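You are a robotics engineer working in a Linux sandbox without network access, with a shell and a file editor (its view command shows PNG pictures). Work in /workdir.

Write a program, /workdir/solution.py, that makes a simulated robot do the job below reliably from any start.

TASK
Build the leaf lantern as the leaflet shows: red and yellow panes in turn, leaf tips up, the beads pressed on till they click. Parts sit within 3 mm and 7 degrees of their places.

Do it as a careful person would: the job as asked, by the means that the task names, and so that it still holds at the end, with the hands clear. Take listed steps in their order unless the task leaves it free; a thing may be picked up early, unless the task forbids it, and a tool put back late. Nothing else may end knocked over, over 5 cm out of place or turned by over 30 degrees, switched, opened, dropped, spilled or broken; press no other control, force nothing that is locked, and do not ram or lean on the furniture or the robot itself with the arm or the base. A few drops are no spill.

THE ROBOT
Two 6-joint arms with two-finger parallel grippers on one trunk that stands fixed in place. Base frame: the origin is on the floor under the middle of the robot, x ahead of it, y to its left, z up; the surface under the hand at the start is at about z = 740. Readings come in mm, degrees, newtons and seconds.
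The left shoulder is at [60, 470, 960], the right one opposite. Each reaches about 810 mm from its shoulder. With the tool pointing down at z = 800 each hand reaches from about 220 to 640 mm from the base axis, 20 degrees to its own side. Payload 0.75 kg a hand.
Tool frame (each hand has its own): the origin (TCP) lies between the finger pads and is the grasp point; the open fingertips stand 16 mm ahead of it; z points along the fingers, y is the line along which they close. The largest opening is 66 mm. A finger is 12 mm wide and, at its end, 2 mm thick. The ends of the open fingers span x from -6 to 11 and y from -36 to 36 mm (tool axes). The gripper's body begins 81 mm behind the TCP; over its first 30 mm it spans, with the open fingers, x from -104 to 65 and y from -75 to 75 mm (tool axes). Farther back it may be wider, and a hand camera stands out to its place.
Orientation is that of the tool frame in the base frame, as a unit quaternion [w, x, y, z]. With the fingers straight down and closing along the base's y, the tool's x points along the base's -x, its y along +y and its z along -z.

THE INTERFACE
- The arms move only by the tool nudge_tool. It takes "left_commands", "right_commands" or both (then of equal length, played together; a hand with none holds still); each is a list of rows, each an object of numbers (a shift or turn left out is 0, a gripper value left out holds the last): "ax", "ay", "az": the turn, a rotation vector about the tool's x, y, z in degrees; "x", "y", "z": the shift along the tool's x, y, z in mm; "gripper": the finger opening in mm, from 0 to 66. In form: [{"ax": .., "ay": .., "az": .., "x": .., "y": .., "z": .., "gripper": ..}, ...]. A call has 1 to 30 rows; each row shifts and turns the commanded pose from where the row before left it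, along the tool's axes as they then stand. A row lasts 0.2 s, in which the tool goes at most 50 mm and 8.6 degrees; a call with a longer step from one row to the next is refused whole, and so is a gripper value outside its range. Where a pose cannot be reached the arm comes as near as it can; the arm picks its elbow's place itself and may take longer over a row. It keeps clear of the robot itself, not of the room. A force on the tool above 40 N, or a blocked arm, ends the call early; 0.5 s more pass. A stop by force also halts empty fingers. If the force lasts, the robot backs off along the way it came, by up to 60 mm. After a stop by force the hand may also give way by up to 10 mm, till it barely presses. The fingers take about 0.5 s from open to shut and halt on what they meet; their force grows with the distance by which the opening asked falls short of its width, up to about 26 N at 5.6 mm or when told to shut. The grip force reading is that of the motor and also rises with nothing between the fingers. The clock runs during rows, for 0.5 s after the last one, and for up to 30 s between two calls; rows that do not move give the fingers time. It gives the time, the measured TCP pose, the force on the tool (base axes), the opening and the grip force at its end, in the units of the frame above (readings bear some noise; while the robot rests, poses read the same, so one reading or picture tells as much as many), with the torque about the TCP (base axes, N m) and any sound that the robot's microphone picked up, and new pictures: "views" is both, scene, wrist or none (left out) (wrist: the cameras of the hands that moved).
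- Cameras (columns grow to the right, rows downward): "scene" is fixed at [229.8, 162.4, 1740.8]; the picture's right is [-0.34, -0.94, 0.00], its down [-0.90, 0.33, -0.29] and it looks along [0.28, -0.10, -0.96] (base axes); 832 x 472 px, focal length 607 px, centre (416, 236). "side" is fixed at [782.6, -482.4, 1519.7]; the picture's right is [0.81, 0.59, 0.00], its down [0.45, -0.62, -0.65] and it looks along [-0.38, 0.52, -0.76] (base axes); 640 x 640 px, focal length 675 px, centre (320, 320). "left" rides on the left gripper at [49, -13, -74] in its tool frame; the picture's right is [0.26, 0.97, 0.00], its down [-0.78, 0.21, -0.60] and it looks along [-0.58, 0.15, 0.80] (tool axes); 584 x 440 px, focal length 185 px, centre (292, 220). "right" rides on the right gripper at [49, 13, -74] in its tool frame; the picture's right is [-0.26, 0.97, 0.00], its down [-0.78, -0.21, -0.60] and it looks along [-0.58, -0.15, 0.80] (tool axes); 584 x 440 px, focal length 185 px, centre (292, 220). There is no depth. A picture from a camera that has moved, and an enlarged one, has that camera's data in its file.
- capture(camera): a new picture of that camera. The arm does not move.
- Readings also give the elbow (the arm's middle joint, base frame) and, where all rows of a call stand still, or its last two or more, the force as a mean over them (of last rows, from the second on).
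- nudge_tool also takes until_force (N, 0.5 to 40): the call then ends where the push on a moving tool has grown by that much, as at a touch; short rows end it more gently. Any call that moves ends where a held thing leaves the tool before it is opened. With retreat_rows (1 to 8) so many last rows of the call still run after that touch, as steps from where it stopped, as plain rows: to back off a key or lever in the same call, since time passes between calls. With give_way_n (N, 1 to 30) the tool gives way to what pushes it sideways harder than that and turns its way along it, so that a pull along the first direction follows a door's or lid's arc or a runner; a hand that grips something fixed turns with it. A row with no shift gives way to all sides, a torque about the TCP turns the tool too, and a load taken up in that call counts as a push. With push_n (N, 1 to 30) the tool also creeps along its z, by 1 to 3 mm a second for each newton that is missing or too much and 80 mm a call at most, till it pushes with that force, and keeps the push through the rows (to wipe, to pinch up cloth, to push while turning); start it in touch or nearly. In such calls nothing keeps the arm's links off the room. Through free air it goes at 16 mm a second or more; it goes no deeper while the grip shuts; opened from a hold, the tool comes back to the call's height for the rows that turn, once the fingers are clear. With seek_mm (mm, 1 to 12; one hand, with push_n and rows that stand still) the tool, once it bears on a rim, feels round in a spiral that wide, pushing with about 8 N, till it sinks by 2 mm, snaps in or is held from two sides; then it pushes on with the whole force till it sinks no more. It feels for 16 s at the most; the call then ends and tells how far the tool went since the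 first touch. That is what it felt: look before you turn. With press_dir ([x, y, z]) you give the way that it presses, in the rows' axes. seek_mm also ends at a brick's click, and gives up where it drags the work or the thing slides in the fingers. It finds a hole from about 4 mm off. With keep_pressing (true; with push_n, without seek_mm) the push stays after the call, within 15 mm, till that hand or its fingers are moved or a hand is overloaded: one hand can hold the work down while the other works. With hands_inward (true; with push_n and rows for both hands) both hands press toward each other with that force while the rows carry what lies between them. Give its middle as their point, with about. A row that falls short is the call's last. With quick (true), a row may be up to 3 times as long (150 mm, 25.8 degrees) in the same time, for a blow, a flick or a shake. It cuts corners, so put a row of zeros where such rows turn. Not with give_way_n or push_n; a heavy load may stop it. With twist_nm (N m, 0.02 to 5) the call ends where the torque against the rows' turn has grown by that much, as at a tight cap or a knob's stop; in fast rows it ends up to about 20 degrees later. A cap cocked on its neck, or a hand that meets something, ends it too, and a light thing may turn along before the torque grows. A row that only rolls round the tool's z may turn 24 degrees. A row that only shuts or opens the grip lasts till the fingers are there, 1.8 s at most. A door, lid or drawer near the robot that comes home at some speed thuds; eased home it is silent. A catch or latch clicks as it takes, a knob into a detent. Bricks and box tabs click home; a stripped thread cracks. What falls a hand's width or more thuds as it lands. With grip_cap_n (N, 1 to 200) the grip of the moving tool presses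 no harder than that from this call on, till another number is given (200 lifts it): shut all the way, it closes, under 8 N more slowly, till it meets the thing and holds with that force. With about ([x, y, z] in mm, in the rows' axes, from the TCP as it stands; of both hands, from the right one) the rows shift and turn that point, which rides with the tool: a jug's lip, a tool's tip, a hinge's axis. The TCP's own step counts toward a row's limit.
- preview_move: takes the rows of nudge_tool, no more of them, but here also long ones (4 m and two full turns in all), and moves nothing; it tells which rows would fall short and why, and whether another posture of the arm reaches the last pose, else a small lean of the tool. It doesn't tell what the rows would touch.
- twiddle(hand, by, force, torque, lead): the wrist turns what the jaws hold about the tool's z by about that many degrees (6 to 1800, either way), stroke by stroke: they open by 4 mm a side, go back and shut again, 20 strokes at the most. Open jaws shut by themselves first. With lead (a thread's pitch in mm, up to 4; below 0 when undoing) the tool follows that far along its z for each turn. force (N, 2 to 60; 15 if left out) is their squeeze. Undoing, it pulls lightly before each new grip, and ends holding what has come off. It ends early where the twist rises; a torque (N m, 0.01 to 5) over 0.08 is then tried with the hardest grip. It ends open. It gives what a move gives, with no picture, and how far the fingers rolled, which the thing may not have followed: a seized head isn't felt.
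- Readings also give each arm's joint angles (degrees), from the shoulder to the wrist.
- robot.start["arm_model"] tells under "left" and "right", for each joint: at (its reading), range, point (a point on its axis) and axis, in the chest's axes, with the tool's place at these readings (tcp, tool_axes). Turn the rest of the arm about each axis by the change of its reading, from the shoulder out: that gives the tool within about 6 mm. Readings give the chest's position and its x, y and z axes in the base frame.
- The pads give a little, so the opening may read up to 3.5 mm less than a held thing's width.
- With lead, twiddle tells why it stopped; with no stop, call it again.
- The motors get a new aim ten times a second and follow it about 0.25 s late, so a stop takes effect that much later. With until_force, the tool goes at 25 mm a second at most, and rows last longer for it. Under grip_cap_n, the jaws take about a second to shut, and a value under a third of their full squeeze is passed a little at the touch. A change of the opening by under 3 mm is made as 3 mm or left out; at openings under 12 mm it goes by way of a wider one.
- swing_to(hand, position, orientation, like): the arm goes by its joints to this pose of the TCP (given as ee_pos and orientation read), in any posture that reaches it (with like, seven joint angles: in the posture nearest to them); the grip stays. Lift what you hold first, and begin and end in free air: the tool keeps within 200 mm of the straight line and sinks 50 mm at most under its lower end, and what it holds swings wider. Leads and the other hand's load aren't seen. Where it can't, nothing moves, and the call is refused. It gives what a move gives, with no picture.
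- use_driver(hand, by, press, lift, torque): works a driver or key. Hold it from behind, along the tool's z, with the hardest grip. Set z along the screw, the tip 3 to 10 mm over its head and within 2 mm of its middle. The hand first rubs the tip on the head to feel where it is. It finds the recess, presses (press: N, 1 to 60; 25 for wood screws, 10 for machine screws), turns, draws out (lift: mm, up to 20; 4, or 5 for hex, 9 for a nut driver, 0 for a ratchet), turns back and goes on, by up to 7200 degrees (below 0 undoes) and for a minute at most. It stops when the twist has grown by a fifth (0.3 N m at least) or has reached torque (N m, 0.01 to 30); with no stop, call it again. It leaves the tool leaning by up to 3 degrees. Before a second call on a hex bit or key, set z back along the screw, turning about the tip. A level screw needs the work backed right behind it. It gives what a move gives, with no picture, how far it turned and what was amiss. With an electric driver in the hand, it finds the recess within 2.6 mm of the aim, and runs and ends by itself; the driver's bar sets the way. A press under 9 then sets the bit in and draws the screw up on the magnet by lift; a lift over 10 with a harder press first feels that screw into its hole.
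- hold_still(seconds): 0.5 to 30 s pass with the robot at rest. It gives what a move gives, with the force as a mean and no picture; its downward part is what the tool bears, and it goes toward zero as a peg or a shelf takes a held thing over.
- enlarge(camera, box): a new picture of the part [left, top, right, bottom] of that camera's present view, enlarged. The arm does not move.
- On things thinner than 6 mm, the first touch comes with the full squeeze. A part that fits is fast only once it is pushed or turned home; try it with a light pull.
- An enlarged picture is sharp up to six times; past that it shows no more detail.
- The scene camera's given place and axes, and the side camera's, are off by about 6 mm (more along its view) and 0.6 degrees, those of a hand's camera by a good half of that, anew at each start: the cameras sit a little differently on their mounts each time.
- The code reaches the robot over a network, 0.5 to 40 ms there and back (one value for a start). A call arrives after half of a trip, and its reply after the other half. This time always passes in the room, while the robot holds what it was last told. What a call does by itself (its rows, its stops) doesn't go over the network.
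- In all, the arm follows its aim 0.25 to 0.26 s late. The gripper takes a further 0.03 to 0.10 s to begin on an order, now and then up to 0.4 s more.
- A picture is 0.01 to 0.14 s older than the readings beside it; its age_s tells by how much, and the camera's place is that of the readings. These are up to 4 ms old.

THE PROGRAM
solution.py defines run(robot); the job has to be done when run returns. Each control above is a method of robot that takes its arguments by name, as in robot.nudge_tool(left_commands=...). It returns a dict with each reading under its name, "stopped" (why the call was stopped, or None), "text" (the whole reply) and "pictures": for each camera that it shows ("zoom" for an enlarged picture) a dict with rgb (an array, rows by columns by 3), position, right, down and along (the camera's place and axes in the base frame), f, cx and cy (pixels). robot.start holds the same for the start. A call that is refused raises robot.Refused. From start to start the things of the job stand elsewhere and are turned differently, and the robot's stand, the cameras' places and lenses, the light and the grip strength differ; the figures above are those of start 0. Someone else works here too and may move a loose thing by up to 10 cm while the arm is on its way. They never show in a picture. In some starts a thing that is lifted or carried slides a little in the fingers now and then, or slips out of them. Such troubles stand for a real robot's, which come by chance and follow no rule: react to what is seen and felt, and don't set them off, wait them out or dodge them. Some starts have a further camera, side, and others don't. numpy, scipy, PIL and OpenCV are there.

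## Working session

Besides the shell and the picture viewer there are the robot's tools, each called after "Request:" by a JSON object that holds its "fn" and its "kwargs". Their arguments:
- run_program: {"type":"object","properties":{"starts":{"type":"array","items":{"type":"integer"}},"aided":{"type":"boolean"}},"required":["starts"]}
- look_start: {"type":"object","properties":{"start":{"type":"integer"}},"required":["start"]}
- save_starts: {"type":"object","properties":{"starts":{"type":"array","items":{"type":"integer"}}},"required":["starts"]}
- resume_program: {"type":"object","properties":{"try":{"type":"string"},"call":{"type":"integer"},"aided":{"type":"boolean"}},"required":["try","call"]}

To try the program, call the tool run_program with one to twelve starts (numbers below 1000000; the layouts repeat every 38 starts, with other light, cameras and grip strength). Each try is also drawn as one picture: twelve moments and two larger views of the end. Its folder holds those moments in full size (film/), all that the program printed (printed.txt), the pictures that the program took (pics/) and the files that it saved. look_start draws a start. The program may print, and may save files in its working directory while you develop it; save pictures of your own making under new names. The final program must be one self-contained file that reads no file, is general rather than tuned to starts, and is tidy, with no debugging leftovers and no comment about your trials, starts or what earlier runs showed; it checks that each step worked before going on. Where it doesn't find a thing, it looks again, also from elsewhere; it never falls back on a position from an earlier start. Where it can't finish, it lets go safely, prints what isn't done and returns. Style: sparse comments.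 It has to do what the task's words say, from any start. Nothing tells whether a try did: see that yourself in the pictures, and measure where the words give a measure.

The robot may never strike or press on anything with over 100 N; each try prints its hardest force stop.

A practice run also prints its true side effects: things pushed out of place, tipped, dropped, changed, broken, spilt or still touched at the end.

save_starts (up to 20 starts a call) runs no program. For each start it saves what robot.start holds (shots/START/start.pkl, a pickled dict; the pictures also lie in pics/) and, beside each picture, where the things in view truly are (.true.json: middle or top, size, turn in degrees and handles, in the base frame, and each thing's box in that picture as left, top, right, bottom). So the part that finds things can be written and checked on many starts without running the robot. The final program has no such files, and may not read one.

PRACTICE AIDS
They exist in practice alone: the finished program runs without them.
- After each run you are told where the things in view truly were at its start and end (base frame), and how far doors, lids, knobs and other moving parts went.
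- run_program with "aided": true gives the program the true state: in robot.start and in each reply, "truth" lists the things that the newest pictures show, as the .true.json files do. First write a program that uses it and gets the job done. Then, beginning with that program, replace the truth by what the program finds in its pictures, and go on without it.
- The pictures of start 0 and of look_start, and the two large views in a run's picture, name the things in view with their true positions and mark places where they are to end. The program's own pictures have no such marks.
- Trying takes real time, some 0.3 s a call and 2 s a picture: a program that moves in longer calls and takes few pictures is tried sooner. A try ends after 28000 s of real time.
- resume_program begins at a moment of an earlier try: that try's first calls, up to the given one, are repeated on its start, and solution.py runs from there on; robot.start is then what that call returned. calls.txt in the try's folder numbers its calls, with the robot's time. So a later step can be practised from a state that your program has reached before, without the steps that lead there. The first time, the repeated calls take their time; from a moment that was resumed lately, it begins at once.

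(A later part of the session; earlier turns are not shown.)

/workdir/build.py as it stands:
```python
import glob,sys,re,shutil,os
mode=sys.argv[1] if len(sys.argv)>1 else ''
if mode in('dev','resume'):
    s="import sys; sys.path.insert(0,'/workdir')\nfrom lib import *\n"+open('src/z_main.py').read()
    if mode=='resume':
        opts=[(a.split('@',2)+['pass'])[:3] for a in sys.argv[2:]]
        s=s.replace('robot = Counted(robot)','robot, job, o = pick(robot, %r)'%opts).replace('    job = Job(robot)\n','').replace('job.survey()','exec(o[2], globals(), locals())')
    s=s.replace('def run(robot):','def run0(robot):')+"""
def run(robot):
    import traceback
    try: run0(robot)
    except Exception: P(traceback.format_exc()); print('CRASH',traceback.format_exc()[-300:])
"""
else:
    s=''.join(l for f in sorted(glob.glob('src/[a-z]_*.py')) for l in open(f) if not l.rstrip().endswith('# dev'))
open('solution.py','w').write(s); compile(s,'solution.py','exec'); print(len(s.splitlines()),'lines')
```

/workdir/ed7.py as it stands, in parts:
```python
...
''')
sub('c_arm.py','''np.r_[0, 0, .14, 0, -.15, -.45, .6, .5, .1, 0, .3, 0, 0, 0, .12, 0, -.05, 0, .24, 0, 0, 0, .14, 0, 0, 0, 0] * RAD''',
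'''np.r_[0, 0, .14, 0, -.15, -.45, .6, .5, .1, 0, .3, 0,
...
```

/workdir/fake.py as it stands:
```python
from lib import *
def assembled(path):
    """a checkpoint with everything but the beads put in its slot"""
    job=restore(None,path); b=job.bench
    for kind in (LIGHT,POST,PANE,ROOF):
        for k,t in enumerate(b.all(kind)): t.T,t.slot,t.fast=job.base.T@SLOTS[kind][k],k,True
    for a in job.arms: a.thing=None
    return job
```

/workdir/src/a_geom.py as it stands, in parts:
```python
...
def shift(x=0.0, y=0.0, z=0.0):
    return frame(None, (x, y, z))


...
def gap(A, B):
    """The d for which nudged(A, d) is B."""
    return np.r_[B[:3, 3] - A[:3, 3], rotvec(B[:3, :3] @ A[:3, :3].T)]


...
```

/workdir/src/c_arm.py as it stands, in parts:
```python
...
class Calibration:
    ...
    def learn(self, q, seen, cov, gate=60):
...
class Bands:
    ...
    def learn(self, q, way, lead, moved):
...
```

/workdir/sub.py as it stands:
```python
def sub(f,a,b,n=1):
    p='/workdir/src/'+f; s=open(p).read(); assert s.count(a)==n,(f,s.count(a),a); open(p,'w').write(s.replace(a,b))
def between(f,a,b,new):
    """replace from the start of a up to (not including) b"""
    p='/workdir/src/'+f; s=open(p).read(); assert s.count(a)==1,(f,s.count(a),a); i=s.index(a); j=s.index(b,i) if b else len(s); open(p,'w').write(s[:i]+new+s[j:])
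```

```bash
cd /workdir && cat src/f_bench.py src/g_plan.py | head -420
```

```text
# ---------------------------------------------------------------- the bench

# How a thing stands. Its cues are colours (None for a pane's own) at heights, each with a radius;
# good is the share of its outline that has to show.
Posture = collections.namedtuple("Posture", "foot cues yaws good")
ON_SIDE, OVER = turn(EY, -90), turn(EY, 180)
ALL_ROUND, SIXTH = range(0, 360, 30), range(0, 60, 15)
POSTURES = {
    BASE: Posture(0, [("wood", BASE_TOP, 35)], SIXTH, 0.42),
    POST: Posture(1, [("brown", z, 3) for z in (30, 55, 80, 100)], (0, 30), 0.42),
    ROOF: Posture(0, [("brown", 17, 6), ("brown", 29, 6), ("wood", ROOF_THICK, 25)], SIXTH, 0.42),
    LIGHT: Posture(0, [("white", 17, 9)], [0], 0.58),
    PANE: Posture(0, [(None, z, 3) for z in (40, 50, 75)], range(0, 180, 30), 0.42),
    BEAD: Posture(0, [("orange", 6, 4)], [0], 0.32),
}

# For a thing that lies anyhow: points that have a colour, and points near them that haven't.
Patch = collections.namedtuple("Patch", "colour inside outside")
PATCHES = {
    POST: [Patch("brown", np.r_[block((0,), (0,), (2, 6, 96, 100)), lathe([(4, z) for z in range(16, 100, 26)], 3)],
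                 np.r_[lathe([(14, z) for z in range(5, 100, 30)], 4),
                       block((0,), (0,), (-12, -8, -4, 106, 110, 114))])],
    PANE: [Patch(None, np.r_[block((0,), (-16, 0, 16), (13, 75)), block((0,), (-11, 11), (33.5, 43)),
                             block((0,), (0,), (40, 55))],
                 np.r_[block((0,), (-24, 24), (13, 44, 75)), block((0,), (-10, 10), (3, 24, 57, 63, 85))])],
    ROOF: [Patch("brown", lathe([(6, 14), (6, 27)], 4), np.r_[ring(19, 24), block((0,), (0,), (-4, 39))]),
           Patch("wood", np.r_[ring(62, 3, 12), ring(18, 3, 4)], ring(85, 3, 12))],
    LIGHT: [Patch("white", lathe([(14, 4), (14, 13)]), np.r_[ring(26, 8), ring(12, -8), ring(12, 26)])],
    BEAD: [Patch("orange", lathe([(3, 5), (3, 11)], 3), np.r_[ring(13, 8), block((0,), (0,), (-5, 21))])],
}
SPINS = {ROOF: SIXTH, POST: (0, 30)}


def patch_centre(kind):
    levels = PATCHES[kind][0].inside[:, 2]
    return shift(z=(levels.min() + levels.max()) / 2)


def contrast(kind, hazes, poses):
    """How well a thing's patches of colour match, for each of these poses of their centre."""
    def placed(pts):
        return (pts - patch_centre(kind)[:3, 3]) @ poses[:, :3, :3].transpose(0, 2, 1) + poses[:, None, :3, 3]

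    return np.mean([haze(placed(patch.inside)).mean(1) - haze(placed(patch.outside)).mean(1)
                    for haze, patch in zip(hazes, PATCHES[kind])], 0)


def nearest_views(views, point, most=6):
    views = [v for v in views if v.shows(v.project(point))]
    return sorted(views, key=lambda v: np.linalg.norm(v.T[:3, 3] - point) / v.f)[:most]


def groove_heading(views, post):
    """A standing post's heading, from the three notches in its top."""
    pts, total = post.T[:3, 3] + ring(6, POST_TOP, 72), np.zeros(72)
    for view in nearest_views(views, pts.mean(0), 8):
        px, eye = view.project(pts), view.T[:3, 3]
        shown = view.shows(px) & ~hidden(eye, pts, post.solids[2:], 0.7)
        if shown.mean() > 0.6:
            tone = tones(view.colours(px[None])[0])
            odd = np.minimum(np.linalg.norm(tone - np.median(tone[shown], 0), axis=1), 0.6)
            total += shown * (odd - odd[shown].mean()) * (view.f / np.linalg.norm(eye - pts[0])) ** 2
    return np.angle(total @ np.exp(15j * RAD * np.arange(72))) / 3 / RAD - 60


def groove_roll(views, post, blockers=()):
    """How far a post is turned about its axis from its pose, by its dark grooves; and how clear they are."""
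    pts, total = apply(post.T, [ring(8.2, z, 72) for z in range(18, 100, 5)]), np.zeros(72)
    for view in views:
        eye, px = view.T[:3, 3], view.project(pts)
        shown = view.shows(px) & ~hidden(eye, pts.reshape(-1, 3), blockers, 1).reshape(-1, 72)
        shown &= (unit(eye - pts) * (ring(1, 0, 72) @ post.T[:3, :3].T)).sum(-1) > 0.4
        light = tones(view.colours(px))[..., 2]
        dark = np.clip(np.minimum(np.roll(light, 5, 1), np.roll(light, -5, 1)) - light - 0.1, 0, 1)
        total += (dark * shown).mean(0)
    wave = total @ np.exp(15j * RAD * np.arange(72))
    return wrap(np.angle(wave) / 3 / RAD - 60, 120), abs(wave)


def leaf_tip(views, pane):
    """Above 0 if a pane's leaf points along its z, going by the lobes beside the stem."""
    vote = 0
    for view in views:
        sight = unit(apply(inv(pane.T), view.T[:3, 3]) - PANE.middle)
        lobes = block((1.5 * np.sign(sight[0]),), (-10.5, 10.5), (32, 33, 34))
        px = view.project(apply(pane.T, [lobes, lobes * (1, 1, -1) + (0, 0, PANE_HIGH)]))
        redness = tones(view.colours(px))[..., :2].sum(-1)
        vote += abs(sight[0]) * np.mean((redness[0] - redness[1]) * view.shows(px).all(0))
    return vote


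def hollowness(views, bead, height, outward):
    """How much darker the middle of a bead's end is than its rim, by each view that faces it, and how squarely."""
    for view in views:
        pts = apply(bead.T, np.r_[ring(1.2, height, 12), ring(4.3, height, 12)])
        facing = outward * bead.T[:3, 2] @ unit(view.T[:3, 3] - pts.mean(0))
        if facing > 0.25 and view.shows(view.project(pts)).all():
            light = tones(view.colours(view.project(pts)[None])[0])[:, 2]
            yield np.median(light[12:]) - np.median(light[:12]), facing


class Bench:
    """What is known of the mat and the things on it."""

    def __init__(self, views, trunk):
        xs, ys = np.arange(150, 800, 3.0), np.arange(-700, 800, 3.0)
        labels, count = ndimage.label(ndimage.binary_opening(mosaic(views, "green", 0, xs, ys) > 0.5))
        if not count:
            raise Trouble("the mat was not found")
        i, j = np.nonzero(labels == np.argmax(np.bincount(labels[labels > 0])))
        self.low, self.high = np.array([xs[i.min()], ys[j.min()]]), np.array([xs[i.max()], ys[j.max()]])
        (x0, y0), (x1, y1) = self.low - 2, self.high + 2
        leaflet = np.r_[block((x1 + 10, x1 + 300), (y0, y1), (TABLE,)), block((x1 + 165, x1 + 300), (y0, y1), (270,))]
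        self.fixed = trunk + [(Solid(pts), np.eye(4)) for pts in (
            block((x0, x1), (y0, y1), (-60, 0)), block((-400, 900), (-900, 900), (-200, TABLE)), leaflet,
            block((x0, x1 + 100), (y1 + 45, y1 + 700), (TABLE, 40)))]
        self.things = []

    def grounds(self, xy, unsure=0.0):
        """The levels on which a thing may stand there."""
        inside = min((xy[:2] - self.low).min(), (self.high - xy[:2]).min()) + 1
        return [z for z, possible in ((0.0, inside >= -unsure), (TABLE, inside < unsure)) if possible]

    def spread(self, shares):
        """Two points across the mat at each of these shares of its length."""
        return [np.r_[self.low + (self.high - self.low) * (u, v), 30] for v in shares for u in (0.25, 0.75)]

    def all(self, kind, colour=None):
        return [t for t in self.things if t.kind is kind and colour in (None, t.colour)]

    def solids(self, *but):
        return [s for t in self.things if t not in but for s in t.solids]

    def obstacles(self, *but):
        return Obstacles(self.fixed + self.solids(*but))

    def refit(self, thing, views, shifts, turns, blockers=()):
        middle = shift(*thing.middle)
        found = fit([thing], views, self.solids(thing) + list(blockers), middle, doubt(shifts, turns))
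        return found._replace(T=found.T @ inv(middle) @ thing.T)

    def pose_bead(self, bead, views):
        """Fit a bead that may stand either way up or lie; its hole tells its foot. Also how clear that is."""
        centred = shift(z=-BEAD_HIGH / 2)
        bead.T = self.refit(bead, views, (4, 4, 4), (0, 0, 0)).T
        middle = shift(*bead.middle)
        fits = []
        for R in [np.eye(4), OVER] + [turn(EZ, yaw) @ ON_SIDE for yaw in ALL_ROUND]:
            bead.T = middle @ R @ centred
            fits.append(self.refit(bead, views, (1, 1, 1), (9, 9, 9)))
        bead.T = max(fits, key=lambda f: f.share).T
        votes = [outward * facing * (0.35 - min(darker, 0.7)) for height, outward in ((0, -1), (BEAD_HIGH, 1))
                 for darker, facing in hollowness(views, bead, height, outward)]
        if sum(votes) < 0:
            bead.T = bead.T @ inv(centred) @ OVER @ centred
        found = self.refit(bead, views, (1, 1, 1), (6, 6, 6))
        bead.T = found.T
        axis = steady = found.T[:3, 2]
        if abs(axis[2]) > 0.98:
            steady = EZ * np.sign(axis[2])
        elif abs(axis[2]) < 0.15:
            steady = unit(axis * (1, 1, 0))
        middle = bead.middle
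        level = min(self.grounds(middle, 8), key=lambda z: abs(z + BEAD_HIGH / 2 - middle[2]))
        if abs(level + BEAD_HIGH / 2 - middle[2]) < 2.5:
            middle[2] = level + BEAD_HIGH / 2
        bead.T = shift(*middle) @ frame(rot(np.cross(axis, steady)) @ found.T[:3, :3]) @ centred
        return found.share, abs(sum(votes))

    def find(self, views, kind, wanted, colour=None):
        """Things of a kind, not known yet, that the views show."""
        xs, ys = (np.arange(a - 80, b + 80, 2.0) for a, b in zip(self.low, self.high))
        beside = kind not in (POST, PANE)
        low, high = self.low - np.array((50, 60)) * beside, self.high + np.array((15, 45)) * beside
        region = np.outer((xs > low[0]) & (xs < high[0]), (ys > low[1]) & (ys < high[1]))
        posture, found = POSTURES[kind], []
        score = np.prod([ndimage.gaussian_filter(mosaic(views, name or colour, z, xs, ys, self.solids()), radius / 2)
                         for name, z, radius in posture.cues], 0) ** (1 / len(posture.cues))
        size = posture.cues[0][2]
        score = (score - ndimage.gaussian_filter(score, size * 2)) * region
        for x, y in peaks(score, xs, ys, 10 + size, 0.12, 2 * wanted + 5):
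            if len(found) == wanted:
                break
            tries = [Thing(kind, upright((x, y, z + posture.foot), yaw), colour)
                     for yaw in posture.yaws for z in self.grounds(np.array([x, y]), 12)]
            near = nearest_views(views, tries[0].middle)
            spread, tilt, yaw = 2 + size / 3, 1.5 * (kind is PANE), 10 * (len(posture.yaws) > 1)
            fits = [self.refit(t, near, (spread, spread, 0), (tilt, tilt, yaw)) for t in tries]
            best = max(fits, key=lambda f: f.share)
            thing = Thing(kind, best.T, colour)
            if kind is POST:
                thing.T = upright(thing.T[:3, 3], groove_heading(views, thing))
                thing.T = self.refit(thing, near, (0.5, 0.5, 0), (0, 0, 7)).T
            P('   cand',kind.name,x,y,0,best.T[:3,3],round(heading(thing.T)),round(best.share,2),best.count)  # dev
            if best.share > posture.good and not any(np.linalg.norm(t.middle - thing.middle) < 13 for t in self.things):
                found.append(thing)
                self.things.append(thing)
        return found

    def hazes(self, views, thing):
        alike = [s for t in self.all(thing.kind, thing.colour) if t is not thing for s in t.solids]
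        return [Haze(views, patch.colour or thing.colour, self.solids(thing), alike) for patch in PATCHES[thing.kind]]

    def pose_fallen(self, thing, views):
        """Fit a thing near its pose, either way up. Tells how much of its outline shows, and how its colours match."""
        kind, hazes, centre = thing.kind, self.hazes(views, thing), patch_centre(thing.kind)

        def refined(T, shifts, turns):
            thing.T = T
            found = self.refit(thing, views, (shifts,) * 3, (turns,) * 3)
            return found.share, contrast(kind, hazes, (found.T @ centre)[None])[0], found.T

        def over(T):
            return T @ centre @ OVER @ inv(centre)

        ends = []
        for T in [thing.T] if kind is PANE else [T for T in (thing.T, over(thing.T)) if lean(T) < 150]:
            thing.T = max((refined(T @ turn(EZ, spin), 3, 4) for spin in SPINS.get(kind, [0])), key=lambda f: f[0])[2]
            if kind is POST:
                thing.T = thing.T @ turn(EZ, groove_roll(views, thing)[0])
            elif kind is PANE and leaf_tip(views, thing) < 0:
                thing.T = over(thing.T)
            ends.append(refined(thing.T, 1.5, 2))
        share, matched, thing.T = max(ends, key=lambda f: f[0] + f[1] / 2)
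        P('   ends', np.round([e[:2] for e in ends], 2).ravel())  # dev
        return share, matched

    def fallen(self, views, kind, colour):
        """A thing of a kind, not known yet, that lies anyhow and anywhere; None if the views show none."""
        thing, zs = Thing(kind, np.eye(4), colour, stray=True), np.arange(TABLE + 1, 170, 5.0)
        xs, ys = (np.arange(a - 70, b + 70, 5.0) for a, b in zip(self.low, self.high))
        cells = np.stack(np.meshgrid(xs, ys, zs, indexing="ij"), -1)
        volume = ndimage.gaussian_filter(self.hazes(views, thing)[0](cells), 1.2)
        volume -= ndimage.gaussian_filter(volume, 4)
        for x, y in peaks(volume.max(2), xs, ys, 25, 0.05, 10):
            point = np.array([x, y, zs[volume[xs == x][0, ys == y].argmax()]])
            near = nearest_views(views, point)
            thing.T = seek(functools.partial(contrast, kind, self.hazes(near, thing)), point) @ inv(patch_centre(kind))
            share, matched = self.pose_fallen(thing, near)
            P('   fallen', point, thing.middle, round(lean(thing.T)), round(share, 2), round(matched, 2))  # dev
            clear = all(solid.distance(apply(inv(T), [thing.middle]))[0] > -3 for solid, T in self.solids())
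            if clear and share > POSTURES[kind].good and matched > max(0.28, 0.85 - share):
                thing.origin = thing.T
                return thing

    def find_again(self, views, kind, colour):
        """Look for a lost thing both as standing and as fallen, and keep what fits better."""
        standing = self.find(views, kind, 1, colour)
        self.things = [t for t in self.things if t not in standing]
        near = (0.5, 0.5, 0.5)
        found = [(self.refit(t, nearest_views(views, t.middle), near, near).share + 0.08 * (t in standing), t)
                 for t in standing + [self.fallen(views, kind, colour)] if t]
        P('   again', [(round(s, 2), t.middle) for s, t in found])  # dev
        self.things += [max(found, key=lambda f: f[0])[1]] if found else []
        return bool(found)

    def add_holders(self):
        """The racks and stands under the posts and panes. The racks' sockets lie alike, and square to their row."""
        posts = self.all(POST)
        common = np.angle(sum(np.exp(3j * RAD * heading(post.T)) for post in posts)) / 3 / RAD
        for post in posts:
            to = min((p.middle - post.middle for p in posts if p is not post), key=np.linalg.norm, default=EY)
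            row, own = math.degrees(math.atan2(to[1], to[0])), heading(post.T)
            own = common if abs(wrap(own - common, 120)) < 40 else own
            post.T = post.origin = upright(post.T[:3, 3], own - wrap(own - row, 30))
            self.things.append(Thing(RACK, upright(post.T[:3, 3], row)))
        self.things += [Thing(STAND, pane.T) for pane in self.all(PANE)]


# ---------------------------------------------------------------- planning

# A grasp's pose is the tool's in the thing's frame; slant is how far from level the fingers may close, as a sine;
# deeper is how much farther they go unless the ground stops them; slack is how much less room than usual will do.
Grasp = collections.namedtuple("Grasp", "name pose width opening cost slant deeper slack", defaults=[0, 0])
# entry and clear: how high over its place a part meets its seat and is clear of it; drops: the cost of letting it
# slide home so far; lift: how far it is drawn from its holder; hands: whether it can go from hand to hand.
Handling = collections.namedtuple("Handling", "grasps turns entry clear drops lift hands")
Step = collections.namedtuple("Step", "verb arm grasp T")
STAND_OFF, ROOMY, TRANSFER = 45.0, 16.0, 5.0


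def grasps(points, yaws, tilts, width, opening, pad, cost=0.0, slant=0.2):
    return [Grasp((p, yaw, tilt, pad), pointing(p, yaw, tilt) @ shift(-pad[0], 0, -pad[1]), width, opening,
                  cost + 0.2 * i + abs(tilt) / 90, slant)
            for i, p in enumerate(points) for yaw in yaws for tilt in tilts]


def pinches(levels, yaws, tilts, width, opening, depth, cost, deeper=0.0):
    """Grasps on a lying thing in which the lowest corner of the fingertips goes just so far past its middle."""
    return [grasp._replace(deeper=deeper) for tilt in tilts for side in (1, -1) for grasp in grasps(
        [(0, 0, z) for z in levels], yaws, [side * tilt], width, opening,
        (2, 16 - (depth - 5 * abs(math.cos(tilt * RAD))) / math.sin(tilt * RAD)), cost, 0.8)]


def turns(count):
    return np.array([turn(EZ, 360 * k / count) for k in range(count)])


PIN_FREE = PIN_TOP - POST_TOP - ROOF_THICK
TILTS = (0, 15, 30, 42, 52, 62)
HANDLING = {
    LIGHT: Handling(grasps([(0, 0, 13)], [0], TILTS[:5], 38, 54, (3, 12)),
                    turns(24), RECESS, RECESS + 5, {0: 0}, 15, False),
    POST: Handling(grasps([(0, 0, 85), (0, 0, 60), (0, 0, 32)], [30, 90], TILTS + (-25, 90, -90), 16, 32, (1.5, 5)),
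                   turns(3), TENON, TENON + 5, {0: 0}, 20, True),
    PANE: Handling(grasps([(0, 0, 76), (0, 13, 78), (0, -14, 74), (0, -16, 40), (0, -16, 20)], [90],
                          TILTS + (-25, 72, 90), 3, 18, (2, 8))
                   + grasps([(0, 0, 77), (0, 0, 45), (0, 0, 22)], [0], TILTS + (90, -90), PANE_WIDE, 66, (2, 10), 1.0),
                   turns(2), POST_TOP - TENON, PIN_TOP - TENON + 5, {d: d / 20 for d in range(0, 49, 8)}, 20, True),
    ROOF: Handling(grasps([(0, 0, 26.5)], [0, 15, 30, 45], TILTS[:5], 26, 46, (2, 7)),
                   turns(6), PIN_TOP - POST_TOP, PIN_TOP - POST_TOP + 6, {0: 0}, 15, False),
    BEAD: Handling(grasps([(0, 0, BEAD_HIGH / 2)], [0], range(-165, 181, 15), 15.6, 29, (2.5, 12.5)),
                   turns(24), PIN_FREE, PIN_FREE + 5, {0: 0, 2: 2, 4: 2.2}, 15, False),
}
ENDWISE = shift(z=BEAD_HIGH / 2) @ turn(EX, 90)
# More grasps for things that have fallen over: with the very tips, on posts also across their corners, and on
# beads from end to end.
GLEANING = {
    BEAD: pinches((BEAD_HIGH / 2,), [0], (50, 70, 90, 110, 130), 15.6, 21, 2, 12)
    + [grasp._replace(pose=ENDWISE @ grasp.pose, deeper=deeper) for pad, deeper in ((13, 0), (18.3, 4))
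       for grasp in grasps([(0, 0, 0)], [0], [0], BEAD_HIGH, 22, (2, pad), 99, 0.8)],
    POST: pinches((57, 85, 30), [0, 60], (45, 60, 90, 115, 135), 17.5, 27, 5.5, 5)
    + pinches((57, 85, 30), [30, 90], (45, 60, 90, 115, 135), 16, 22, 2.5, 4),
    PANE: pinches((36, 52, 20, 68, 8, 80), [0], (50, 70, 90, 110, 130), PANE_WIDE, 62, 0.4, 8, 3)
    + grasps([(0, -19, z) for z in (20, 44, 68)], [90], (30, 60, 90, 120, 150), 3, 12, (2, 11), 1, 0.9),
}
# A bead is pressed with the tips of the shut fingers, or else gripped.
PRESSING = [poke for tilt in TILTS[:4]
            for poke in grasps([(0, 0, BEAD_HIGH)], [0], [tilt], 0, 0, (6 if tilt else 2, 16))]
PRESSING += grasps([(0, 0, BEAD_HIGH / 2 + 1.5)], [0], TILTS[:5], 15.6, 29, (2.5, 12.5), 1.0)


def strain(q):
    """How ill a posture suits fine work."""
    q = np.degrees(q)
    return 2.5 * soft(q[2], 55, 15) ** 2 + 1.5 * soft(q[4], 45, 12) ** 2 + abs(q[3]) / 150 + abs(q[5]) / 300


def awkward(tool):
    """A cost for slanted fingers, more so with the camera on their upper side."""
    return 1.2 * abs(tool[2, 0]) ** 2 + 2.5 * max(tool[2, 0], 0) + 8 * abs(tool[2, 1])


def wrist_within(arm, tools, reach=597):
    wrists = tools[..., :3, :3] @ arm.chain.wrist_in_tool + tools[..., :3, 3]
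    return np.linalg.norm(wrists - apply(arm.cal.stand(), arm.chain.shoulder), axis=-1) < reach


def postures(arm, grasp, kind, T, rise):
    """The thing's like-looking poses at T that the arm reaches with this grasp, also that much higher; best first."""
    poses, found, margins = T @ HANDLING[kind].turns, [], (17 - 3 * grasp.slack, 13 - 2 * grasp.slack)
    tools = poses @ grasp.pose
    fine = (tools[:, 2, 2] < -0.4 + grasp.slack / 10) & (np.abs(tools[:, 2, 1]) < grasp.slant)
    fine &= wrist_within(arm, raised(tools, rise), 602 + 2 * grasp.slack)
    for pose, tool in zip(poses[fine], tools[fine]):
        low, high = arm.reachable(tool, *margins), arm.reachable(raised(tool, rise), *margins)
        if low is not None and high is not None and arm.reachable(tool @ shift(z=-STAND_OFF), 8, 6) is not None:
            found.append((max(strain(low), strain(high)) + awkward(tool), pose))
    return sorted(found, key=lambda f: f[0])


def tightness(arm, grasp, tool, rise, obstacles):
    """A cost for little room round the hand as it opens, backs off or rises; None if there is none."""
    least = 6.0
    for opening, T in ([(grasp.opening, tool @ shift(z=-d)) for d in (0, 15, 30, STAND_OFF)]
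                       + [(grasp.width, raised(tool, z)) for z in (0, 12, rise)]):
        least = obstacles.room(arm.hand.cloud(opening), T, least)
        if least < 1 - 0.7 * grasp.slack:
            return None
    return (6 - least) / 4


def taking(arm, grasp, kind, T, obstacles, lift):
    """The best way to take up or set down a thing at T with this grasp: its cost and the thing's pose."""
    best = None
    for cost, pose in postures(arm, grasp, kind, T, lift):
        if best is None or cost + 0.4 < best[0]:
            tight = tightness(arm, grasp, pose @ grasp.pose, lift, obstacles)
            if tight is not None and (best is None or cost + tight < best[0]):
                best = cost + tight, pose
    return best


def seating(arm, grasp, kind, pose, obstacles, limit=99.0):
    """The cost, if under the limit, of fitting a part in this very pose, and how far it is to slide home."""
    best, handling = None, HANDLING[kind]
    for drop, cost in handling.drops.items():
        if cost + 0.4 < limit:
            tight = tightness(arm, grasp, raised(pose @ grasp.pose, drop), handling.clear - drop, obstacles)
            if tight is not None and cost + tight < limit:
                limit = cost + tight
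                best = limit, drop
    return best


def fitting(arm, grasp, kind, T, obstacles):
    """The best way to fit a part at T with this grasp: its cost and the part's pose."""
    best = None
    for cost, pose in postures(arm, grasp, kind, T, HANDLING[kind].clear):
        if kind is BEAD and (best is None or cost < best[0]):
            eye = (pose @ grasp.pose @ arm.cal.lens())[:3, 3]
            cost += 3 * hidden(eye, apply(pose, ring(12, 6)), obstacles.placed, 2).mean()
        seat = seating(arm, grasp, kind, pose, obstacles, (best[0] if best else 99) - cost)
        if seat:
            best = cost + seat[0], pose
    return best and (best[0] + grasp.cost, best[1])


def handing(giver, held, taker, grasp, kind):
    """The best meeting of two hands on a thing: its cost, the giver's pose, and the thing's as the taker sees it."""
    best, sign = None, 1 if giver.side == "left" else -1
    hand = Obstacles(giver.hand.solids(np.eye(4), held.opening))
    for twist in HANDLING[kind].turns:
        across = inv(held.pose) @ twist @ grasp.pose
        room = hand.room(taker.hand.cloud(grasp.opening), across, 24)
        if room < 12 or hand.room(taker.hand.cloud(grasp.opening), across @ shift(z=-25), 24) < 12:
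            continue
        tools = np.array([pointing((x, sign * 10, 250), -sign * yaw, tilt)
```

```bash
cd /workdir && cat > ed8.py <<'EOF'
from sub import *
sub('c_arm.py', """            return None
        slid = copy.deepcopy(self.cal)
""", """            return None
        miscounted = 10 * np.round(gap(guess, found[0])[:2] / 10)
        if miscounted.any() and self.cal.learn(view.q, shift(*-miscounted) @ found[0], found[1]):
            P('  miscounted', miscounted)  # dev
            return True
        slid = copy.deepcopy(self.cal)
""")
EOF
python3 ed8.py && python3 build.py && python3 lint.py; python3 build.py dev; sed -n 150,264p src/g_plan.py; cat src/h_moves.py
```

```text
2489 lines
unused top: []
unused attrs: []
unused in offer ['grasp']
undefined: []
long lines []
dev words []
22 lines
            continue
        tools = np.array([pointing((x, sign * 10, 250), -sign * yaw, tilt)
                          for x in (330, 400) for yaw in (20, 50, 80) for tilt in (0, 25, 50)])
        for tool in tools[wrist_within(giver, tools, 585) & wrist_within(taker, tools @ across, 585)]:
            qs = [giver.reachable(tool)] + [taker.reachable(tool @ across @ shift(z=-back)) for back in (0, STAND_OFF)]
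            if all(q is not None for q in qs) and (tool @ across)[2, 2] < -0.2:
                cost = (strain(qs[0]) + strain(qs[1])) / 2 + (24 - room) / 6
                if best is None or cost < best[0]:
                    best = cost, tool, tool @ inv(held.pose) @ twist
    return best


def clearings(bench, thing, rim, pitch):
    """Spots all over the mat, and how far each is from the other things."""
    xs, ys = (np.arange(a + rim, b - rim, pitch) for a, b in zip(bench.low, bench.high))
    spots = np.array([(x, y, 6) for x in xs for y in ys])
    return spots, np.min([solid.distance(apply(inv(T), spots)) for solid, T in bench.solids(thing)], 0)


def rests(bench, arms, thing):
    """Poses in which a thing can be set down on a free part of the mat, to be taken anew."""
    spots, free = clearings(bench, thing, 30 + thing.kind.radius, 10.0)
    free -= thing.kind.radius
    far = [np.linalg.norm(spots - apply(arm.cal.stand(), arm.chain.shoulder), axis=1) for arm in arms]
    for distance in (np.maximum(*far), *far):
        for spot in spots[free > 15][np.argsort((np.maximum(distance, 430) - 2 * np.minimum(free, 65))[free > 15])[:1]]:
            yield shift(*spot[:2])
            if thing.kind is BEAD:
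                yield from (upright((*spot[:2], 7.8), yaw) @ ON_SIDE @ shift(z=-BEAD_HIGH / 2) for yaw in ALL_ROUND)


def route(bench, arms, things, goal, failures, slack):
    """The cheapest steps that bring one of the things to the goal, by way of the other hand or the mat if need be.

    things gives for each the cost of choosing it; steps that have failed cost more.
    """
    kind = next(iter(things)).kind
    handling = HANDLING[kind]
    holder = next((arm for arm in arms if arm.thing in things), None)
    options = handling.grasps + GLEANING.get(kind, []) * (not holder and any(t.stray for t in things))
    holds = [(arm, i) for arm in arms for i in range(len(options))]
    options = [grasp._replace(slack=slack) for grasp in options] + ([holder.held(slack + 1)] if holder else [])
    around = functools.cache(bench.obstacles)
    seated = bench.obstacles(*[t for t in things if t.sunk or holder])
    spots = functools.cache(lambda thing: list(rests(bench, arms, thing)))
    fits = functools.cache(lambda arm, i: fitting(arm, options[i], kind, goal, seated))
    least = min([fits(arm, i)[0] for arm, i in holds if i < len(handling.grasps) and fits(arm, i)], default=None)
    if least is None:
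        return None
    queue, count, done = [], itertools.count(), set()

    def rest_of(state):
        hold = state[1:] if isinstance(state[1], Arm) else None
        return 0 if state[1] == "goal" else least if not hold else min((fits(*hold) or [99])[0], least + TRANSFER)

    def push(cost, state, steps, work=None):
        if state not in done:
            heapq.heappush(queue, (cost + rest_of(state), next(count), cost, state, steps, work))

    @functools.cache
    def on_bench(verb, thing, spot, arm, i):
        T, sunk = (thing.T, thing.sunk) if spot is None else (spots(thing)[spot], 0)
        found = taking(arm, options[i], kind, T, around(thing), handling.lift + sunk)
        return found and (found[0], [Step(verb, arm, options[i], found[1])])

    def hand_over(arm, i, j):
        found = handing(arm, options[i], arm.other, options[j], kind)
        return found and (found[0], [Step("offer", arm, options[i], found[1]),
                                     Step("take", arm.other, options[j], found[2])])

    def fit_in(arm, i):
        return fits(arm, i) and (fits(arm, i)[0], [Step("fit", arm, options[i], fits(arm, i)[1])])

    for thing in [holder.thing] if holder else things:
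        push(0 if holder else things[thing], (thing, holder, len(options) - 1) if holder else (thing, None), [])
    while queue:
        _, _, cost, state, steps, work = heapq.heappop(queue)
        if state in done or cost > 4 * TRANSFER + 20 + things[state[0]]:
            continue
        if work:
            found = work()
            if found:
                shunned = sum(2 * failures[step.verb, step.arm, step.grasp.name] ** 2 for step in found[1])
                push(cost + found[0] + shunned, state, steps + found[1])
            continue
        done.add(state)
        thing, where = state[:2]
        if where == "goal":
            return thing, steps, cost
        if not isinstance(where, Arm):
            for arm, i in holds:
                if thing.stray or i < len(handling.grasps):
                    delicate = 3 * (i >= len(handling.grasps)) + options[i].deeper
                    push(cost + delicate, (thing, arm, i), steps,
                         functools.partial(on_bench, "take", thing, where, arm, i))
            continue
        arm, i = state[1:]
        push(cost, (thing, "goal"), steps, functools.partial(fit_in, arm, i))
        if handling.hands:
            for j in range(len(handling.grasps)):
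                push(cost + TRANSFER, (thing, arm.other, j), steps, functools.partial(hand_over, arm, i, j))
        else:
            for spot in range(len(spots(thing))):
                push(cost + TRANSFER, (thing, spot), steps, functools.partial(on_bench, "rest", thing, spot, arm, i))


def best_route(*problem):
    """A route with the usual room, or with less where that saves much."""
    best = None
    for slack in (0, 1, 2):
        if best is None or len(best[1]) > 4:
            found = route(*problem, slack)
            if found and (best is None or found[2] + 4 * slack < best[2]):
                best = found[0], found[1], found[2] + 4 * slack
    return best


# ---------------------------------------------------------------- moving about

SIGHTS = [(0, 0), (0, 30), (0, 55), (25, 0), (20, 40), (35, 35)]
# So far up, back along the tool, and toward the shoulder.
DETOURS = [(0, 0, 0), (35, 0, 0), (70, 0, 0), (0, 70, 0), (110, 0, 0), (60, 90, 0), (170, 0, 0), (0, 150, 0),
           (110, 0, 60), (170, 0, 60), (240, 0, 0), (170, 0, 120), (240, 0, 120)]


def room(arm, T, obstacles, opening, enough=ROOMY + 1):
    least = obstacles.room(arm.hand.cloud(opening), T, enough)
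    return obstacles.room(arm.thing.kind.cloud, T @ arm.hold, least) if arm.thing else least


def inward(arm, T):
    return unit((apply(arm.cal.stand(), arm.chain.shoulder) - T[:3, 3]) * (1, 1, 0))


def way_out(arm, T, obstacles, opening, later, slacks):
    """A pose that a straight line from T reaches, with room all round for the fingers to go to the later opening."""
    def roomy(pose):
        return room(arm, pose, obstacles, (opening, later)) >= ROOMY

    if roomy(T):
        return T
    start = room(arm, T, obstacles, opening)
    ways = [EZ, -T[:3, 2]] + [unit(EZ + k * inward(arm, T)) for k in (0.4, 1, 2.5)]
    for slack, way in itertools.product(slacks, ways):
        for far in range(6, 220, 6):
            end = shift(*way * far) @ T
            if room(arm, end, obstacles, opening) < min(start, 4) - 0.5 - slack or arm.reachable(end, 1, 0) is None:
                break
            if roomy(end) and arm.reachable(end, 9, 7) is not None and arm.straight(T, end):
                return end
    raise Trouble("the %s hand has no free way" % arm.side)


def way_between(arm, A, B, obstacles, openings):
    """Joint angles from one roomy pose to another, over or round what lies between."""
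    def aside(T, up, back, least):
        for pull in range(least, 240, 30):
            q = arm.reachable(shift(*up * EZ + pull * inward(arm, T)) @ T @ shift(z=-back))
            if q is not None:
                return [q]
        return []

    a, b = arm.reachable(A, 1, 0), arm.reachable(B, 3, 2)
    if a is not None and b is not None:
        for margin, detour in itertools.product((ROOMY - 3, ROOMY / 2), DETOURS):
            for first, last in ((0, 1), (1, 0), (1, 1)) if any(detour) else ((0, 0),):
                stations = [a] + aside(A, *detour) * first + aside(B, *detour) * last + [b]
                checks = (q for p, r in zip(stations, stations[1:])
                          for q in np.linspace(p, r, 2 + int(np.abs(r - p) @ (40, 40, 25, 15, 18, 8))))
                if all(room(arm, arm.cal.tool(q), obstacles, openings) > margin for q in checks):
                    return [q for p, r in zip(stations, stations[1:]) for q in arm.curved(p, r)]
    raise Trouble("the %s hand finds no way there" % arm.side)


def vantage(arms, obstacles, pts, distances, dislike):
    """An arm and a pose that show these points; dislike gives a cost for each direction from them to the eye."""
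    found, point = [], pts.mean(0)
    for arm, yaw, (tilt, ahead), far in itertools.product(arms, range(0, 360, 20), SIGHTS, distances):
        T = pointing(point, yaw, tilt) @ shift(far * math.sin(ahead * RAD), 0, -far * math.cos(ahead * RAD))
        q = arm.reachable(T, 25, 20) if wrist_within(arm, T) else None
        if q is not None:
            eye = (T @ arm.cal.lens())[:3, 3]
            cost = strain(q) + tilt / 60 + far / 80 + 0.5 * arm.parked + dislike(unit(eye - point))
            found.append((cost, arm, T, q, eye))
    solids = [(solid, T) for solid, T in obstacles.placed if solid.distance(apply(inv(T), [point]))[0] > 0]
    best = None
    for cost, arm, T, q, eye in sorted(found, key=lambda f: f[0]):
        if best is not None and cost > best[0]:
            break
        cost += 6 * hidden(eye, pts, solids, 0).mean()
        if best is None or cost < best[0]:
            if room(arm, T, obstacles, 66) >= ROOMY and obstacles.room(FOREARM.cloud, arm.forearm(q), 11) > 10:
                best = cost, arm, T
    return best and best[1:]


def unlike(sights, elevation=55):
    """A dislike of views like earlier ones, and of those much steeper or flatter than this."""
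    def cost(sight):
        alike = max([soft(sight @ other, 0.4, 1) for other in sights], default=0)
        return 4 * alike + abs(math.degrees(math.asin(sight[2])) - elevation) / 25
    return cost
```

```bash
cd /workdir && ls runs | tail -15; for d in runs/038*; do echo == $d; grep -E 'TROUBLE|!!|Stopped|search|SHORT|SLID|^click|built' $d/log.txt | cut -c1-220; done; cat exp_rec.py | head -80
```

```text
036_start169
036_start170
036_start171
037_start20
037_start21
037_start22
037_start23
037_start24
037_start25
037_start26
037_start27
037_start28
037_start29
038_start25
038_start29
== runs/038_start25
== runs/038_start29
import sys; sys.path.insert(0,'/workdir')
from lib import *
import lib, random
COUNTS={POST:2,PANE:2,BEAD:2,ROOF:0.6,LIGHT:0.5}
class Dropper(Counted):
    row=None
    def nudge_tool(s,**kw):
        real=Counted.__getattr__(s,'nudge_tool')
        if s.row is not None:
            k=[k for k in kw if k.endswith('commands')][0]; rows=kw[k]
            if len(rows)>7:
                n=min(s.row,len(rows)-4); rows[n]['gripper']=s.opening; s.row=None
                r=real(**{k:rows[:n+3]+[{},{}]}); lib.ODD(r)
                r=real(**{k:[{'gripper':0},{},{}]}); r['stopped']='(dropped on purpose)'
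                return r
        return real(**kw)
def arm_drops(job,robot,seed):
    rng=random.Random(seed); plan={k:(set(rng.sample(range(6),n)) if n>=1 else {0} if rng.random()<n else set()) for k,n in COUNTS.items()}
    seen=collections.Counter(); take=Job.take
    def take2(self,thing,arm,grasp,pose):
        fresh=arm.other.thing is not thing and not getattr(thing,'had',False) and (thing.kind is BEAD or not thing.stray)
        take(self,thing,arm,grasp,pose); thing.had=True
        if fresh:
            if seen[thing.kind] in plan[thing.kind]:
                robot.row=rng.choice([2,3,3,4,4,5,6]); robot.opening=grasp.opening-4 if grasp.width<50 else 64
                P('WILL DROP',thing.kind.name,robot.row)
            seen[thing.kind]+=1
    Job.take=take2
def run0(robot):
    robot=Dropper(robot); job=Job(robot)
    try:
        job.survey(); checkpoint(robot,job,'survey')
        arm_drops(job,robot,int(job.base.T[0,3]*1000))
        job.build()
    except (Trouble, Defeat, robot.Refused) as problem:
        print("Stopped: %s." % problem); P("Stopped: %s." % problem)
    job.finish()
    TR(robot, 'end'); checkpoint(robot, job, 'end')
    print("Not fitted: %s." % job.undone() if job.undone() else "The lantern is built.")
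def run(robot):
    import traceback
    try: run0(robot)
    except Exception: P(traceback.format_exc()); print('CRASH',traceback.format_exc()[-300:])
```

```bash
cd /workdir && cat exp_beads.py; cat build.py; cat mc.py; sed -n 1,200p dev.py
```

```text
import sys; sys.path.insert(0,'/workdir')
from lib import *
def run(robot):
    robot=Counted(robot); job=Job(robot); job.survey()
    for b in job.bench.all(BEAD):
        P('bead',b.middle)
        try: job.examine(b)
        except Trouble as t: P('TROUBLE',t)
        P('  ->',b.middle,lean(b.T))
    P('mat',job.bench.low,job.bench.high)
    checkpoint(robot,job,'beads')
import glob,sys,re,shutil,os
mode=sys.argv[1] if len(sys.argv)>1 else ''
if mode in('dev','resume'):
    s="import sys; sys.path.insert(0,'/workdir')\nfrom lib import *\n"+open('src/z_main.py').read()
    if mode=='resume':
        opts=[(a.split('@',2)+['pass'])[:3] for a in sys.argv[2:]]
        s=s.replace('robot = Counted(robot)','robot, job, o = pick(robot, %r)'%opts).replace('    job = Job(robot)\n','').replace('job.survey()','exec(o[2], globals(), locals())')
    s=s.replace('def run(robot):','def run0(robot):')+"""
def run(robot):
    import traceback
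    try: run0(robot)
    except Exception: P(traceback.format_exc()); print('CRASH',traceback.format_exc()[-300:])
"""
else:
    s=''.join(l for f in sorted(glob.glob('src/[a-z]_*.py')) for l in open(f) if not l.rstrip().endswith('# dev'))
open('solution.py','w').write(s); compile(s,'solution.py','exec'); print(len(s.splitlines()),'lines')
"""Monte Carlo: does the planner find a route for a last bead anywhere on or beside the mat?"""
from fake import *
import glob,sys
seed=int(sys.argv[1]); N=int(sys.argv[2]); rng=np.random.default_rng(seed)
cks=[]
for d in sorted(glob.glob('runs/03[46]_start*')):
    m=re.search(r'checkpoint (\d+) survey',open(d+'/log.txt').read()) if (re:=__import__('re')) else None
    if m: cks.append(d+'/ck_%04d.pkl'%int(m.group(1)))
t0=time.time(); bad=0
for n in range(N):
    ck=cks[rng.integers(len(cks))]; job=assembled(ck); b=job.bench
    b.things=[t for t in b.things if t.kind is not BEAD]
    slot=rng.integers(6)
    for k in range(6):
        if k!=slot: t=Thing(BEAD,job.base.T@SLOTS[BEAD][k]); t.slot=k; b.things.append(t)
    mode=rng.choice(['edge','edge','stand','any'])
    while True:
        lying=rng.random()<(0.7 if mode=='edge' else 0.3)
        if mode=='edge': xy=np.array([b.low[0]-2-rng.uniform(7.9,16),rng.uniform(b.low[1],b.low[1]+330)])
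        elif mode=='stand': xy=rng.choice(b.all(STAND)).middle[:2]+rng.uniform(-36,36,2)
        else: xy=np.array([rng.uniform(b.low[0],b.high[0]),rng.uniform(b.low[1],b.low[1]+330)])
        z=b.grounds(xy)[0]
        T=upright((*xy,z+7.85),rng.uniform(0,360))@(ON_SIDE if lying else np.eye(4))@shift(z=-BEAD_HIGH/2)
        if Obstacles(b.solids()).room(BEAD.cloud,T)>0.3: break
    bead=Thing(BEAD,T); b.things.append(bead); t=time.time()
    f=best_route(b,job.arms,{bead:0},job.base.T@SLOTS[BEAD][slot],collections.Counter())
    bad+=f is None
    if f is None or f[2]>14: print(ck[5:17],mode,'lying' if lying else 'up',bead.middle,'edge',round(b.low[0]-2-xy[0],1),'room',round(Obstacles(b.solids(bead)).room(BEAD.cloud,T),1),'axis',round(math.degrees(math.atan2(T[1,2],T[0,2]))),'slot',slot,f and (round(f[2],1),[(s.verb[0],s.arm.side[0],s.grasp.name[1:3],s.grasp.opening,s.grasp.slack) for s in f[1]]),round(time.time()-t,1),flush=True)
print('bad',bad,'of',N,round(time.time()-t0))
import numpy as np, pickle, time
from scipy.spatial.transform import Rotation as Rot
np.set_printoptions(precision=2, suppress=True, linewidth=170)
def pose(r,h):
    q=r[h+'_orientation']; T=np.eye(4); T[:3,:3]=Rot.from_quat([q[1],q[2],q[3],q[0]]).as_matrix(); T[:3,3]=r[h+'_ee_pos']; return T
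def down(p,yaw=0,tilt=0):
    T=np.eye(4); T[:3,:3]=Rot.from_euler('z',yaw,degrees=True).as_matrix()@np.diag([-1.,1,-1])@Rot.from_euler('y',tilt,degrees=True).as_matrix(); T[:3,3]=p; return T
def rows(A,B,step=40,ang=8,n=None):
    d=B[:3,3]-A[:3,3]; rv=Rot.from_matrix(A[:3,:3].T@B[:3,:3]).as_rotvec(degrees=True)
    n=n or max(1,int(np.ceil(max(np.linalg.norm(d)/step,np.linalg.norm(rv)/ang))))
    out=[];R=A[:3,:3]
    for i in range(n):
        s=R.T@d/n
        out.append(dict(x=float(s[0]),y=float(s[1]),z=float(s[2]),ax=float(rv[0]/n),ay=float(rv[1]/n),az=float(rv[2]/n)))
        R=R@Rot.from_rotvec(rv/n,degrees=True).as_matrix()
    return out
def err(A,B):
    return np.r_[B[:3,3]-A[:3,3],Rot.from_matrix(B[:3,:3]@A[:3,:3].T).as_rotvec(degrees=True)]
exec(open('/workdir/src/a_geom.py').read()+open('/workdir/src/b_view.py').read())
J6=[0,1,3,4,5,6]
class Kin:
    def __init__(s,st,h):
        m=st['arm_model'][h]; c=np.array([0,0,960.])
        s.q0=np.array(m['at'])[J6]*RAD; s.ax=unit(np.array(m['axis'])[J6]); s.pt=np.array(m['point'])[J6]+c
        u,_,vt=np.linalg.svd(np.array(m['tool_axes']).T); s.T0=frame(u@vt,np.array(m['tcp'])+c)
    def fk(s,q,jac=False):
        T=np.eye(4); A=[];P=[]
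        for a,p,d in zip(s.ax,s.pt,q-s.q0):
            A.append(T[:3,:3]@a);P.append(apply(T,p)); R=rot(a*d); T=T@frame(R,p-R@p)
        T=T@s.T0
        if jac:
            A=np.array(A);P=np.array(P); return T,np.r_[np.cross(A,T[:3,3]-P).T,A.T],A,P
        return T
    def ik(s,T,q):
        for i in range(30):
            F,J,_,_=s.fk(q,True); d=np.linalg.solve(J,gap(F,T)); q=q+d/max(1,abs(d).max()/0.3)
            if abs(d).max()<1e-7: break
        return q
class DArm:
    def __init__(s,robot,h):
        s.robot=robot;s.h=h;s.k=Kin(robot.start,h);s.qc=s.k.q0.copy();s.r=robot.start
    def q(s): return s.k.ik(pose(s.r,s.h),np.array(s.r[s.h+'_joint angles'])[J6]*RAD)
    def goq(s,q,n0=0,grip=None,n=None,**kw):
        A,B=s.k.fk(s.qc),s.k.fk(q); g=gap(A,B)
        n=n or int(max(1,np.linalg.norm(g[:3])/35,np.linalg.norm(g[3:])/RAD/6,abs(q-s.qc).max()/RAD/6))+1
        rr=[]
        for i in range(n):
            rr+=rows(s.k.fk(s.qc+(q-s.qc)*i/n),s.k.fk(s.qc+(q-s.qc)*(i+1)/n),n=1)
        if grip is not None: rr[0]['gripper']=grip
        rr+=[{}]*n0
        while rr:
            s.r=s.robot.nudge_tool(**{s.h+'_commands':rr[:30]},**kw); rr=rr[30:]
        s.qc=q.copy(); return s.r
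    def go(s,T,**kw):
        q=s.k.ik(T,s.qc); assert q[2]>18*RAD and np.abs(gap(s.k.fk(q),T)).max()<.1,(q/RAD)
        return s.goq(q,**kw)
```

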